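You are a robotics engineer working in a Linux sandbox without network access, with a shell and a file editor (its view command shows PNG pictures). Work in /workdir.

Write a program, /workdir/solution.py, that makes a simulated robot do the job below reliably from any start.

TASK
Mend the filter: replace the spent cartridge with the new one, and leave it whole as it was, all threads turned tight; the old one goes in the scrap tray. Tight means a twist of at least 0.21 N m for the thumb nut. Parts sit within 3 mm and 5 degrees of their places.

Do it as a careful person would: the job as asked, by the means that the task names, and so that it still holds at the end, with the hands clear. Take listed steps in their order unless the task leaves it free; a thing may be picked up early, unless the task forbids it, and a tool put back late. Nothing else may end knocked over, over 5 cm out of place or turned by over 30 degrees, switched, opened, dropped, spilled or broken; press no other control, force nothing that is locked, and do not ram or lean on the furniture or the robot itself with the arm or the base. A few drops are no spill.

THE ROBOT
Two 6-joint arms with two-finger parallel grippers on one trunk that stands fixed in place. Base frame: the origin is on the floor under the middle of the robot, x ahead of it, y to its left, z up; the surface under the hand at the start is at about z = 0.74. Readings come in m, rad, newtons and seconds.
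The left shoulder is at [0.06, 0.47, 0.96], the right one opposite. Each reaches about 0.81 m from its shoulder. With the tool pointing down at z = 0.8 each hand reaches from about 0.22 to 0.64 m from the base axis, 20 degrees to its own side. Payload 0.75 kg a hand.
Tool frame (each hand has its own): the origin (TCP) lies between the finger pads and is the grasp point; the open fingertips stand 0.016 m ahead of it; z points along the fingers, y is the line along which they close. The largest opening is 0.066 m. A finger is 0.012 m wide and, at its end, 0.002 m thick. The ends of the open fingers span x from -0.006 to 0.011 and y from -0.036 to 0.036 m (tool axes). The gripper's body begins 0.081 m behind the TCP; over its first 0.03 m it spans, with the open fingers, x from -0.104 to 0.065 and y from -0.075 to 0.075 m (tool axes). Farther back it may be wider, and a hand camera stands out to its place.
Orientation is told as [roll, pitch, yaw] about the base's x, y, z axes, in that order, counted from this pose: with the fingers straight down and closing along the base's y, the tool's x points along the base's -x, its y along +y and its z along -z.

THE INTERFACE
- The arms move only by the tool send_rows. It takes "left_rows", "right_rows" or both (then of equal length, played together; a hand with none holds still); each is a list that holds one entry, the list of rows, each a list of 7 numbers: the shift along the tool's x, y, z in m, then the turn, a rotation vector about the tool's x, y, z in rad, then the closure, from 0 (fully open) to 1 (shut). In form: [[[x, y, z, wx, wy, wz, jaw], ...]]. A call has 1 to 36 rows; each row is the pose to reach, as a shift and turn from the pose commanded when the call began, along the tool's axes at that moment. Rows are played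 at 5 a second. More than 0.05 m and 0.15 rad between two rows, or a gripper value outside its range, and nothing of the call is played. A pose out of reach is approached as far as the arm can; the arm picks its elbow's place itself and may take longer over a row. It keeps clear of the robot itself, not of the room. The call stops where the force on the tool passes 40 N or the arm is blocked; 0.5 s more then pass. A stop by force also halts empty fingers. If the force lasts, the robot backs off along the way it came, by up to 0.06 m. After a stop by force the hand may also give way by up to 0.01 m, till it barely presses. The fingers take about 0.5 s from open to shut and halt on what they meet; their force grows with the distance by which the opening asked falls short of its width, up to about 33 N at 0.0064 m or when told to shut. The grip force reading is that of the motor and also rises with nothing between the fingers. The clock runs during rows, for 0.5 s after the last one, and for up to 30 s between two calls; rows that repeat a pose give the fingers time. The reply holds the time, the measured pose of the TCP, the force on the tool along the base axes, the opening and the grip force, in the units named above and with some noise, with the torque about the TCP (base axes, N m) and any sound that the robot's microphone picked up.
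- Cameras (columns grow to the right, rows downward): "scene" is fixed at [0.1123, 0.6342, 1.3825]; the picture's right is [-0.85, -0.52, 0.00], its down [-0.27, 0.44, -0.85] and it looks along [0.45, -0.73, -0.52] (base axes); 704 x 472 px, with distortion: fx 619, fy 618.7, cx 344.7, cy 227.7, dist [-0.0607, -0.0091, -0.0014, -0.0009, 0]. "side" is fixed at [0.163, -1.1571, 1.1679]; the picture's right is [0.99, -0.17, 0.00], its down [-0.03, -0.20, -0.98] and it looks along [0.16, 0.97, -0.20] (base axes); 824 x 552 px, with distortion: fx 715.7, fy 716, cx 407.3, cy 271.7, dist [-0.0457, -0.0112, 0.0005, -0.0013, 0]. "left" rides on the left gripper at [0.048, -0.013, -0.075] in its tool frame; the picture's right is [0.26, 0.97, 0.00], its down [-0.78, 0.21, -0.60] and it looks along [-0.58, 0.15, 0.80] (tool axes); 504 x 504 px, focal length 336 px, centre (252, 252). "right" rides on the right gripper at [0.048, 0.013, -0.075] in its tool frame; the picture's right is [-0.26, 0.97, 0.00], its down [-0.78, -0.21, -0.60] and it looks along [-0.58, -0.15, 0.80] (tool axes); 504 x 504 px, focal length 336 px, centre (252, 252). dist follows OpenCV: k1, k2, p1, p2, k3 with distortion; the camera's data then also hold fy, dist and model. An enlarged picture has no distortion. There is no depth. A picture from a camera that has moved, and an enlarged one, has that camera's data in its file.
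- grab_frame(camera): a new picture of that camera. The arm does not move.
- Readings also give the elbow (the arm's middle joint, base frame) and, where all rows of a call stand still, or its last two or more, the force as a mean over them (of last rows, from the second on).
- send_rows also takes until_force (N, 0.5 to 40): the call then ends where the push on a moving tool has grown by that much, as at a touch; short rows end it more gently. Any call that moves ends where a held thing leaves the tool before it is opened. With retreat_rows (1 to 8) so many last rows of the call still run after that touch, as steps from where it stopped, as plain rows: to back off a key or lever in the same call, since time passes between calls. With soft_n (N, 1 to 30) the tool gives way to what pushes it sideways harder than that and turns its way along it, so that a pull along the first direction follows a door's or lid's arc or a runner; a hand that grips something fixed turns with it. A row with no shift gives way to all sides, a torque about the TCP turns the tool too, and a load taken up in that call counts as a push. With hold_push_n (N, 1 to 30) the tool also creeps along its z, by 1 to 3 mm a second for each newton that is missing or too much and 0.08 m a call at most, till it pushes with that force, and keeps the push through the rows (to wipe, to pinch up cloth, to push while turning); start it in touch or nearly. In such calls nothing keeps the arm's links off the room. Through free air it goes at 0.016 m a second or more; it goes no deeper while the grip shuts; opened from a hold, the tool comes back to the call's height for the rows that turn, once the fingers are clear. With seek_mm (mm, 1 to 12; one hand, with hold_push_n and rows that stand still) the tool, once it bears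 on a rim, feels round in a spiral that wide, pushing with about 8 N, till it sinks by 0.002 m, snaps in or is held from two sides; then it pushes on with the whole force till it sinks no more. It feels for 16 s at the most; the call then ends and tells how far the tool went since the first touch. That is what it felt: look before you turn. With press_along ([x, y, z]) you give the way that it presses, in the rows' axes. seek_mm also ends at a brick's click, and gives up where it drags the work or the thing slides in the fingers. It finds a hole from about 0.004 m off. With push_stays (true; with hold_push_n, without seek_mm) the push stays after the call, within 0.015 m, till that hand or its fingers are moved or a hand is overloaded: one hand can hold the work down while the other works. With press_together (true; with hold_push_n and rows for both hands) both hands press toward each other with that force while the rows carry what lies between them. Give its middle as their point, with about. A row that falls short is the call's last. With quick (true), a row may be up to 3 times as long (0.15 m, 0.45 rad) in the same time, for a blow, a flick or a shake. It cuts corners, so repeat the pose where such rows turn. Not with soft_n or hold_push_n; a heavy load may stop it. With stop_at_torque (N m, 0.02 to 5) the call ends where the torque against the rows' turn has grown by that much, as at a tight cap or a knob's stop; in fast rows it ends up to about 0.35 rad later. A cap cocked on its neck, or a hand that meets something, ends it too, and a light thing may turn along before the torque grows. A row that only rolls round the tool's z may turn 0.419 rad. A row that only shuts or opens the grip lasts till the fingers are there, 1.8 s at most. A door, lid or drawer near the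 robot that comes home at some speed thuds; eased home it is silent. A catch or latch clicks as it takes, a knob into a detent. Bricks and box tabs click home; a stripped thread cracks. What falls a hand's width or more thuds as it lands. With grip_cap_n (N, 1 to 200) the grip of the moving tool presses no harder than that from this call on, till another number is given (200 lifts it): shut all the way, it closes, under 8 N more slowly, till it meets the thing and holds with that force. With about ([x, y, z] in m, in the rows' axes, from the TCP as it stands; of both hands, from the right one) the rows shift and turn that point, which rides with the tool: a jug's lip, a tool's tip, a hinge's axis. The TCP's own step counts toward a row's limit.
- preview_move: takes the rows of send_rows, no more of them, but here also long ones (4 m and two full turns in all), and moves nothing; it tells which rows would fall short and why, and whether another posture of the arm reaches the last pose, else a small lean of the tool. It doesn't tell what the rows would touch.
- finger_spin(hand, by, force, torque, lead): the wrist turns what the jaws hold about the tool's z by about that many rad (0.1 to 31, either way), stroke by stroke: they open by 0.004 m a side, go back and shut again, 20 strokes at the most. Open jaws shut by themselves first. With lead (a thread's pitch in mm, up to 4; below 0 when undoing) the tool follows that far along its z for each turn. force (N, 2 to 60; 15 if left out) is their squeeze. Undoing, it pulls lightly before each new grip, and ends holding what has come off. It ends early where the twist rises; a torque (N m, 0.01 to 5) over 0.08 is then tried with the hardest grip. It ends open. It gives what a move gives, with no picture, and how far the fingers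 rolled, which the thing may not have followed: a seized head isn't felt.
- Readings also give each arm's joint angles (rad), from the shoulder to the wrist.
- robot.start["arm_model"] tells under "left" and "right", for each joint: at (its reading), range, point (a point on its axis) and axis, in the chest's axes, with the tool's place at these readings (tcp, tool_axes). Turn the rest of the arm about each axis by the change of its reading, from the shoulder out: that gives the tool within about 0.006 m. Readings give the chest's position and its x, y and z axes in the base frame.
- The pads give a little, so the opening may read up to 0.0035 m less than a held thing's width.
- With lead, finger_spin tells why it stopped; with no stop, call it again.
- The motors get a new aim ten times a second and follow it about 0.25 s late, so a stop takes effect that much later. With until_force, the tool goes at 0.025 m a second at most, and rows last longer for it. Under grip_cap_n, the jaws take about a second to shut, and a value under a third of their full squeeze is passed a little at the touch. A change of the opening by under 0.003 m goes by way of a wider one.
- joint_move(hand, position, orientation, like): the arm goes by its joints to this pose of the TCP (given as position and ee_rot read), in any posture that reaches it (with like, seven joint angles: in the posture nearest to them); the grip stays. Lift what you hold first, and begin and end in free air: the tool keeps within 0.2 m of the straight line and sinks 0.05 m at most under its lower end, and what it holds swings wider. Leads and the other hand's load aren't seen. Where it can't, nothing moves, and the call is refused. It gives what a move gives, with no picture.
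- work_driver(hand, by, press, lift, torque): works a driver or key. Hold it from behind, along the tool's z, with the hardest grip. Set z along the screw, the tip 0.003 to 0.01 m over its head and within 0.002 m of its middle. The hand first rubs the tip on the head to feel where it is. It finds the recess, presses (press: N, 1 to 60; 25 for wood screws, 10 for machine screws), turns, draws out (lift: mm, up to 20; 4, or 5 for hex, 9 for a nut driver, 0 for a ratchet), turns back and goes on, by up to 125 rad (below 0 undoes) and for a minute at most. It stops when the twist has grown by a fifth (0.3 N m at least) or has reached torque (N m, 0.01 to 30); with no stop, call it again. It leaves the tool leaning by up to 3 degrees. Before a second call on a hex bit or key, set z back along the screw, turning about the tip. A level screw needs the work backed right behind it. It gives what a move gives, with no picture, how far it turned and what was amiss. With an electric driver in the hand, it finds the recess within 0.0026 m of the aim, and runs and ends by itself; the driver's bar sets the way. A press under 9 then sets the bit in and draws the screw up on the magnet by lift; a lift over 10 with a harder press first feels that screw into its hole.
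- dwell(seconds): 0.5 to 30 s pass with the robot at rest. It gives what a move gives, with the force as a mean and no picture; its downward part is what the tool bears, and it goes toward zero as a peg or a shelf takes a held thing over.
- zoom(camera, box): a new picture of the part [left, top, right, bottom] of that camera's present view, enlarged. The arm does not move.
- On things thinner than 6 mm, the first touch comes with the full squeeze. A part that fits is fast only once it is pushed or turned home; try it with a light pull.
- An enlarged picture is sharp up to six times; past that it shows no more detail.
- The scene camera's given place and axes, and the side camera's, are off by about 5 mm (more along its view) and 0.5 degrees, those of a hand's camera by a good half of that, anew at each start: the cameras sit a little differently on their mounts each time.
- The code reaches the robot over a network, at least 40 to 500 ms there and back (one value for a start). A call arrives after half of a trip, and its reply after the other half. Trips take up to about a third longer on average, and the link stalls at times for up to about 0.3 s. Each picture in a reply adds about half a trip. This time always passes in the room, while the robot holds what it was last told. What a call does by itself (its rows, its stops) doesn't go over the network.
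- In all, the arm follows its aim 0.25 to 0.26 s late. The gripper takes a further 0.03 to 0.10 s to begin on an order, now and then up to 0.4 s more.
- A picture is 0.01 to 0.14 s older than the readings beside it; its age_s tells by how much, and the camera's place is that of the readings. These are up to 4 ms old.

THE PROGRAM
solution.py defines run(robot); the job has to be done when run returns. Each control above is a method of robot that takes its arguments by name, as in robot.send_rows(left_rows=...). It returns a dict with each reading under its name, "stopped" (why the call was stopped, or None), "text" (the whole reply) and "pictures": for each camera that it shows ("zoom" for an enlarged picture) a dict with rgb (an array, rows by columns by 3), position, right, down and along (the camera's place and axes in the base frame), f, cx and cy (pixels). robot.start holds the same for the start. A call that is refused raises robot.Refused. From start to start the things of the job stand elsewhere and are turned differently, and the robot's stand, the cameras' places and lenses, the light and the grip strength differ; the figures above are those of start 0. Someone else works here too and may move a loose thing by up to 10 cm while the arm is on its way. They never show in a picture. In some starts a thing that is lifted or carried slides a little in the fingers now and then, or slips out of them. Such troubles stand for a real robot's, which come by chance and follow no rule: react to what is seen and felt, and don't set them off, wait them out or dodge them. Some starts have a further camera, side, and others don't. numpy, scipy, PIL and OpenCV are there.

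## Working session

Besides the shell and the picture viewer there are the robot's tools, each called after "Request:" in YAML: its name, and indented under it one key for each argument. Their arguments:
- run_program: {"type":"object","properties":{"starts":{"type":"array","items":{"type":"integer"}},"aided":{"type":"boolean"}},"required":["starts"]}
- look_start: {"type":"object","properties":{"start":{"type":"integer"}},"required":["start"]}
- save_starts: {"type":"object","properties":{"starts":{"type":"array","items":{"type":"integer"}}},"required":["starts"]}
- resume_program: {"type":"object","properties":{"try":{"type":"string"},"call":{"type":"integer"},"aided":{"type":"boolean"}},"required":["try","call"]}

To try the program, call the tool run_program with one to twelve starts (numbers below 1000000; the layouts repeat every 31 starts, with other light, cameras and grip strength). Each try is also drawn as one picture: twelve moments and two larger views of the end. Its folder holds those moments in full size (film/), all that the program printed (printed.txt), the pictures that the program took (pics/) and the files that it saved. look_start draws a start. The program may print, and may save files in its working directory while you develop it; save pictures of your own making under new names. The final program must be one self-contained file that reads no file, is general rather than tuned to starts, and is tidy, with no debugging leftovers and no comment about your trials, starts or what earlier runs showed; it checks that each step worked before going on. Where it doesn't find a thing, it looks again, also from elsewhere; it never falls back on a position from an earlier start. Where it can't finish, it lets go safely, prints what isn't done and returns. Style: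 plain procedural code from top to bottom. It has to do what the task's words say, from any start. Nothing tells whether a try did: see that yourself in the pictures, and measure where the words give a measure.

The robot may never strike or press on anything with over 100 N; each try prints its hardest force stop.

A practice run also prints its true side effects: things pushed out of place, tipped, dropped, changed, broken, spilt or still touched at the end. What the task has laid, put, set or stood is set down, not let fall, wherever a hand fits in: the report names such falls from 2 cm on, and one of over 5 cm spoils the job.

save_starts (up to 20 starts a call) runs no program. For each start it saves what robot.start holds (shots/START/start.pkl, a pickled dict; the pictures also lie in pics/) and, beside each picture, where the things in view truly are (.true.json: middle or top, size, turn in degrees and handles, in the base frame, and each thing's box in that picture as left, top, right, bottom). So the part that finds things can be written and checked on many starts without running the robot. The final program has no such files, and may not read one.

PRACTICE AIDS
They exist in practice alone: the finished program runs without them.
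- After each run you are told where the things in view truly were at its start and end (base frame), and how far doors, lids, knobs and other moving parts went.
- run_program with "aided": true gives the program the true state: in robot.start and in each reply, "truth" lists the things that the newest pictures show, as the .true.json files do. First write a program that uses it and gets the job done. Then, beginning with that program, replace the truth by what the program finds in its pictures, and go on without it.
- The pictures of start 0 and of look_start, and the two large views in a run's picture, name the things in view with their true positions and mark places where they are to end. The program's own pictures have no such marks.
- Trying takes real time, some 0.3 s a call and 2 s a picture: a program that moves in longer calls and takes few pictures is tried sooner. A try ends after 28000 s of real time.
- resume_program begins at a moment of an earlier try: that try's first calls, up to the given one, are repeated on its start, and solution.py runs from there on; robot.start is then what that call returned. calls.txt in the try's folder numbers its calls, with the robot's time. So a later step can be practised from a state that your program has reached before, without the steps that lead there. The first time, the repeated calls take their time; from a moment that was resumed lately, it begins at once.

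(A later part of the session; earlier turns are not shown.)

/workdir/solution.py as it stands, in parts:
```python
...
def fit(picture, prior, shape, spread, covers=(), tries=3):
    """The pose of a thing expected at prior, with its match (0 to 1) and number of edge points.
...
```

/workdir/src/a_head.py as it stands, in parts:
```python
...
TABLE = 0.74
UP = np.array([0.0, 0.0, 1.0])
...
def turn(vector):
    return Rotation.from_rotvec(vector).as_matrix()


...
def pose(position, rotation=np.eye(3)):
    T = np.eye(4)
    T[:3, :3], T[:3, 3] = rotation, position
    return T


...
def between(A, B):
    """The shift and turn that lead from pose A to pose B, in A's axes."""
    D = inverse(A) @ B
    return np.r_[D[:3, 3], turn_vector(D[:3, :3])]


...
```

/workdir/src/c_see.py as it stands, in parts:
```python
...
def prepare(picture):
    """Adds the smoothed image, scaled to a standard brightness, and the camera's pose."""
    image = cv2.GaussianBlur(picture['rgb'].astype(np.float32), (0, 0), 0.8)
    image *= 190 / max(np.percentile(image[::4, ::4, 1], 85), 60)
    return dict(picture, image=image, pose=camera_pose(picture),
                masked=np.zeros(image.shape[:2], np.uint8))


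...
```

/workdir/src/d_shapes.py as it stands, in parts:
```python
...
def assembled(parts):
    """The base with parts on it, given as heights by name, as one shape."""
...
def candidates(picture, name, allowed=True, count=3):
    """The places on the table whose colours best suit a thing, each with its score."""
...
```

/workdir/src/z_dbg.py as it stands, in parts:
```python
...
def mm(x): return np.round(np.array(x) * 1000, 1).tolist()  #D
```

```bash
cd /workdir && export OPENBLAS_NUM_THREADS=1 && cat > t13.py <<'E'
from lib import *
import json
whole=assembled({'bell':0.03,'nut':0.134})
for s in range(31):
    st=pickle.load(open(f'shots/{s}/start.pkl','rb'))
    th={}
    for f in glob.glob(f'shots/{s}/pics/*.true.json'):
        for t in json.load(open(f))['things']: th[t['name']]=t
    p=prepare(st['pictures']['scene']); t0=time.time(); out=[]
    for x,sc in candidates(p,'base',count=2):
        res=[fit(p,pose(x,turn(UP*yaw)),whole,np.diag([0.006,0.006,0.003,0.01,0.01,0.15]),tries=1) for yaw in np.arange(-1.3,1.6,0.4)]
        res.sort(key=lambda r:-r[1]*r[2]); T,m,c=res[0]
        out.append('%s m %.2f n %d (3rd %.2f)'%(mm(between(pose(np.r_[th['filter bell']['centre'][:2],TABLE]),T)),m,c,res[3][1]))
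    print(s,' | '.join(out),'%.1fs'%(time.time()-t0))
E
python3 t13.py
```

```text
0 [2.8, -15.5, -4.7, -1.9, 7.0, 8.3] m 0.51 n 482 (3rd 0.35) | [-18.7, 26.9, -0.1, -0.4, -5.0, 1590.1] m 0.14 n 497 (3rd 0.10) 1.2s
1 [-3.6, 5.2, -4.9, 14.4, 6.0, 8.4] m 0.57 n 502 (3rd 0.35) | [37.5, 46.1, 0.9, -8.7, -12.9, -1544.7] m 0.21 n 513 (3rd 0.10) 1.3s
2 [-2.6, -3.1, -6.0, 3.7, 2.7, -3.2] m 0.56 n 490 (3rd 0.33) | [-42.9, 78.3, -0.7, -3.9, 7.3, -1582.1] m 0.15 n 500 (3rd 0.12) 1.3s
3 [1.5, 17.7, -6.9, 1.8, 6.6, -4.2] m 0.50 n 493 (3rd 0.28) | [0.3, 83.3, -3.7, 4.9, -14.1, 4.6] m 0.16 n 494 (3rd 0.09) 1.2s
4 [-3.2, 6.5, -2.1, 9.9, 3.5, -1.7] m 0.56 n 507 (3rd 0.36) | [-3.5, -49.7, -0.9, 11.5, -5.8, -2.0] m 0.26 n 513 (3rd 0.12) 1.3s
5 [5.2, 16.0, -2.5, 0.4, -1.8, -0.2] m 0.59 n 486 (3rd 0.37) | [-53.8, -157.1, 0.8, -8.5, 4.5, -1532.4] m 0.14 n 499 (3rd 0.11) 1.3s
6 [-4.1, 14.6, -4.4, -0.7, 3.3, 6.2] m 0.58 n 483 (3rd 0.35) 0.7s
7 [-2.6, 11.4, -5.2, 5.8, 3.4, 1.2] m 0.52 n 484 (3rd 0.34) 0.6s
8 [-5.7, -2.2, -2.7, 9.8, -2.1, -8.9] m 0.59 n 481 (3rd 0.35) | [-6.5, -0.3, -0.9, 9.4, -2.9, -8.9] m 0.58 n 481 (3rd 0.13) 1.2s
9 [9.6, -3.6, -4.3, 1.6, -9.6, 0.0] m 0.57 n 504 (3rd 0.37) | [9.3, -97.7, 0.7, -4.4, -20.6, 3.8] m 0.23 n 503 (3rd 0.13) 1.2s
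10 [-10.5, -1.8, -5.1, -5.5, 7.6, 0.1] m 0.58 n 484 (3rd 0.36) | [-11.7, -5.8, -2.3, -6.3, 6.9, 0.1] m 0.54 n 484 (3rd 0.15) 1.3s
11 [5.4, -9.8, -1.7, 5.1, 6.7, 3.9] m 0.58 n 496 (3rd 0.37) 0.6s
12 [-1.8, -4.6, -6.0, 0.5, -0.6, 8.2] m 0.53 n 493 (3rd 0.53) 0.7s
13 [-0.6, -8.5, -2.6, 0.2, -0.7, -5.7] m 0.56 n 490 (3rd 0.35) | [-51.9, 103.8, 1.0, 0.3, -0.5, 636.2] m 0.13 n 503 (3rd 0.13) 1.3s
14 [-0.6, -8.7, -5.9, -0.2, 3.1, 8.6] m 0.52 n 495 (3rd 0.31) | [38.9, 45.0, -0.3, -20.0, -16.7, 1578.3] m 0.15 n 506 (3rd 0.12) 1.4s
15 [4.7, 6.2, -8.4, 6.1, 1.3, 4.1] m 0.58 n 483 (3rd 0.36) 0.7s
16 [0.9, -3.5, -5.9, 3.8, 3.8, 1.9] m 0.56 n 492 (3rd 0.34) | [-32.4, 91.7, -2.1, 7.1, 16.2, 1416.3] m 0.11 n 500 (3rd 0.10) 1.2s
17 [4.0, -8.1, -0.7, -2.0, -9.1, -0.5] m 0.50 n 503 (3rd 0.29) | [3.9, 66.8, 1.6, 0.6, -3.1, -0.7] m 0.21 n 503 (3rd 0.11) 1.3s
18 [13.7, 5.0, 0.8, -2.5, 1.8, -7.9] m 0.61 n 496 (3rd 0.41) 0.7s
19 [-0.2, 4.5, 3.2, -2.1, -3.5, -3.9] m 0.50 n 501 (3rd 0.32) 0.8s
20 [-7.5, 6.7, -4.9, 5.6, 9.6, -0.3] m 0.54 n 503 (3rd 0.33) | [-8.1, -87.4, 0.3, -0.8, -22.9, 6.9] m 0.23 n 503 (3rd 0.12) 1.3s
21 [-1.9, 1.1, -0.9, 2.0, -0.0, -7.1] m 0.56 n 491 (3rd 0.35) | [-30.3, 57.4, 0.5, -2.0, 1.6, 1329.8] m 0.14 n 501 (3rd 0.13) 1.3s
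22 [9.6, -10.1, -0.4, 2.6, -8.8, 4.3] m 0.58 n 495 (3rd 0.36) 0.6s
23 [6.5, -1.3, -3.1, -0.5, -1.1, 5.0] m 0.49 n 495 (3rd 0.30) | [-27.5, 95.9, -2.2, 4.2, 5.7, 1453.4] m 0.12 n 502 (3rd 0.11) 1.4s
24 [1.0, -2.8, -5.6, 3.2, -1.4, 2.9] m 0.52 n 501 (3rd 0.29) | [-0.6, 39.2, 1.6, 4.6, -21.5, 4.3] m 0.24 n 503 (3rd 0.14) 1.3s
25 [2.4, -3.5, -6.7, 10.1, 7.0, -2.2] m 0.53 n 496 (3rd 0.34) 0.7s
26 [7.7, 29.0, 1.7, 5.1, 0.8, -3.8] m 0.56 n 487 (3rd 0.35) | [5.6, 23.5, 6.5, 4.3, 0.4, -4.1] m 0.56 n 486 (3rd 0.14) 1.3s
27 [-7.9, 8.3, -5.5, 3.1, 3.8, -1.3] m 0.53 n 483 (3rd 0.33) | [-74.2, 31.2, -1.2, 2.0, -2.9, -1234.3] m 0.10 n 503 (3rd 0.10) 1.4s
28 [4.2, -1.3, -3.9, -0.1, -5.3, -0.4] m 0.57 n 503 (3rd 0.35) | [4.3, -97.9, -1.0, 5.4, 32.1, -10.9] m 0.18 n 503 (3rd 0.13) 1.2s
29 [5.7, -12.5, -8.0, -5.2, -6.6, 0.5] m 0.55 n 491 (3rd 0.34) | [-36.0, -85.7, -1.1, 0.5, -6.1, 1569.1] m 0.14 n 507 (3rd 0.13) 1.3s
30 [-6.4, -16.1, -2.9, 1.9, 2.1, -10.1] m 0.51 n 497 (3rd 0.32) | [-29.2, 65.3, -2.8, -2.8, -4.4, 626.5] m 0.12 n 488 (3rd 0.11) 1.2s
```

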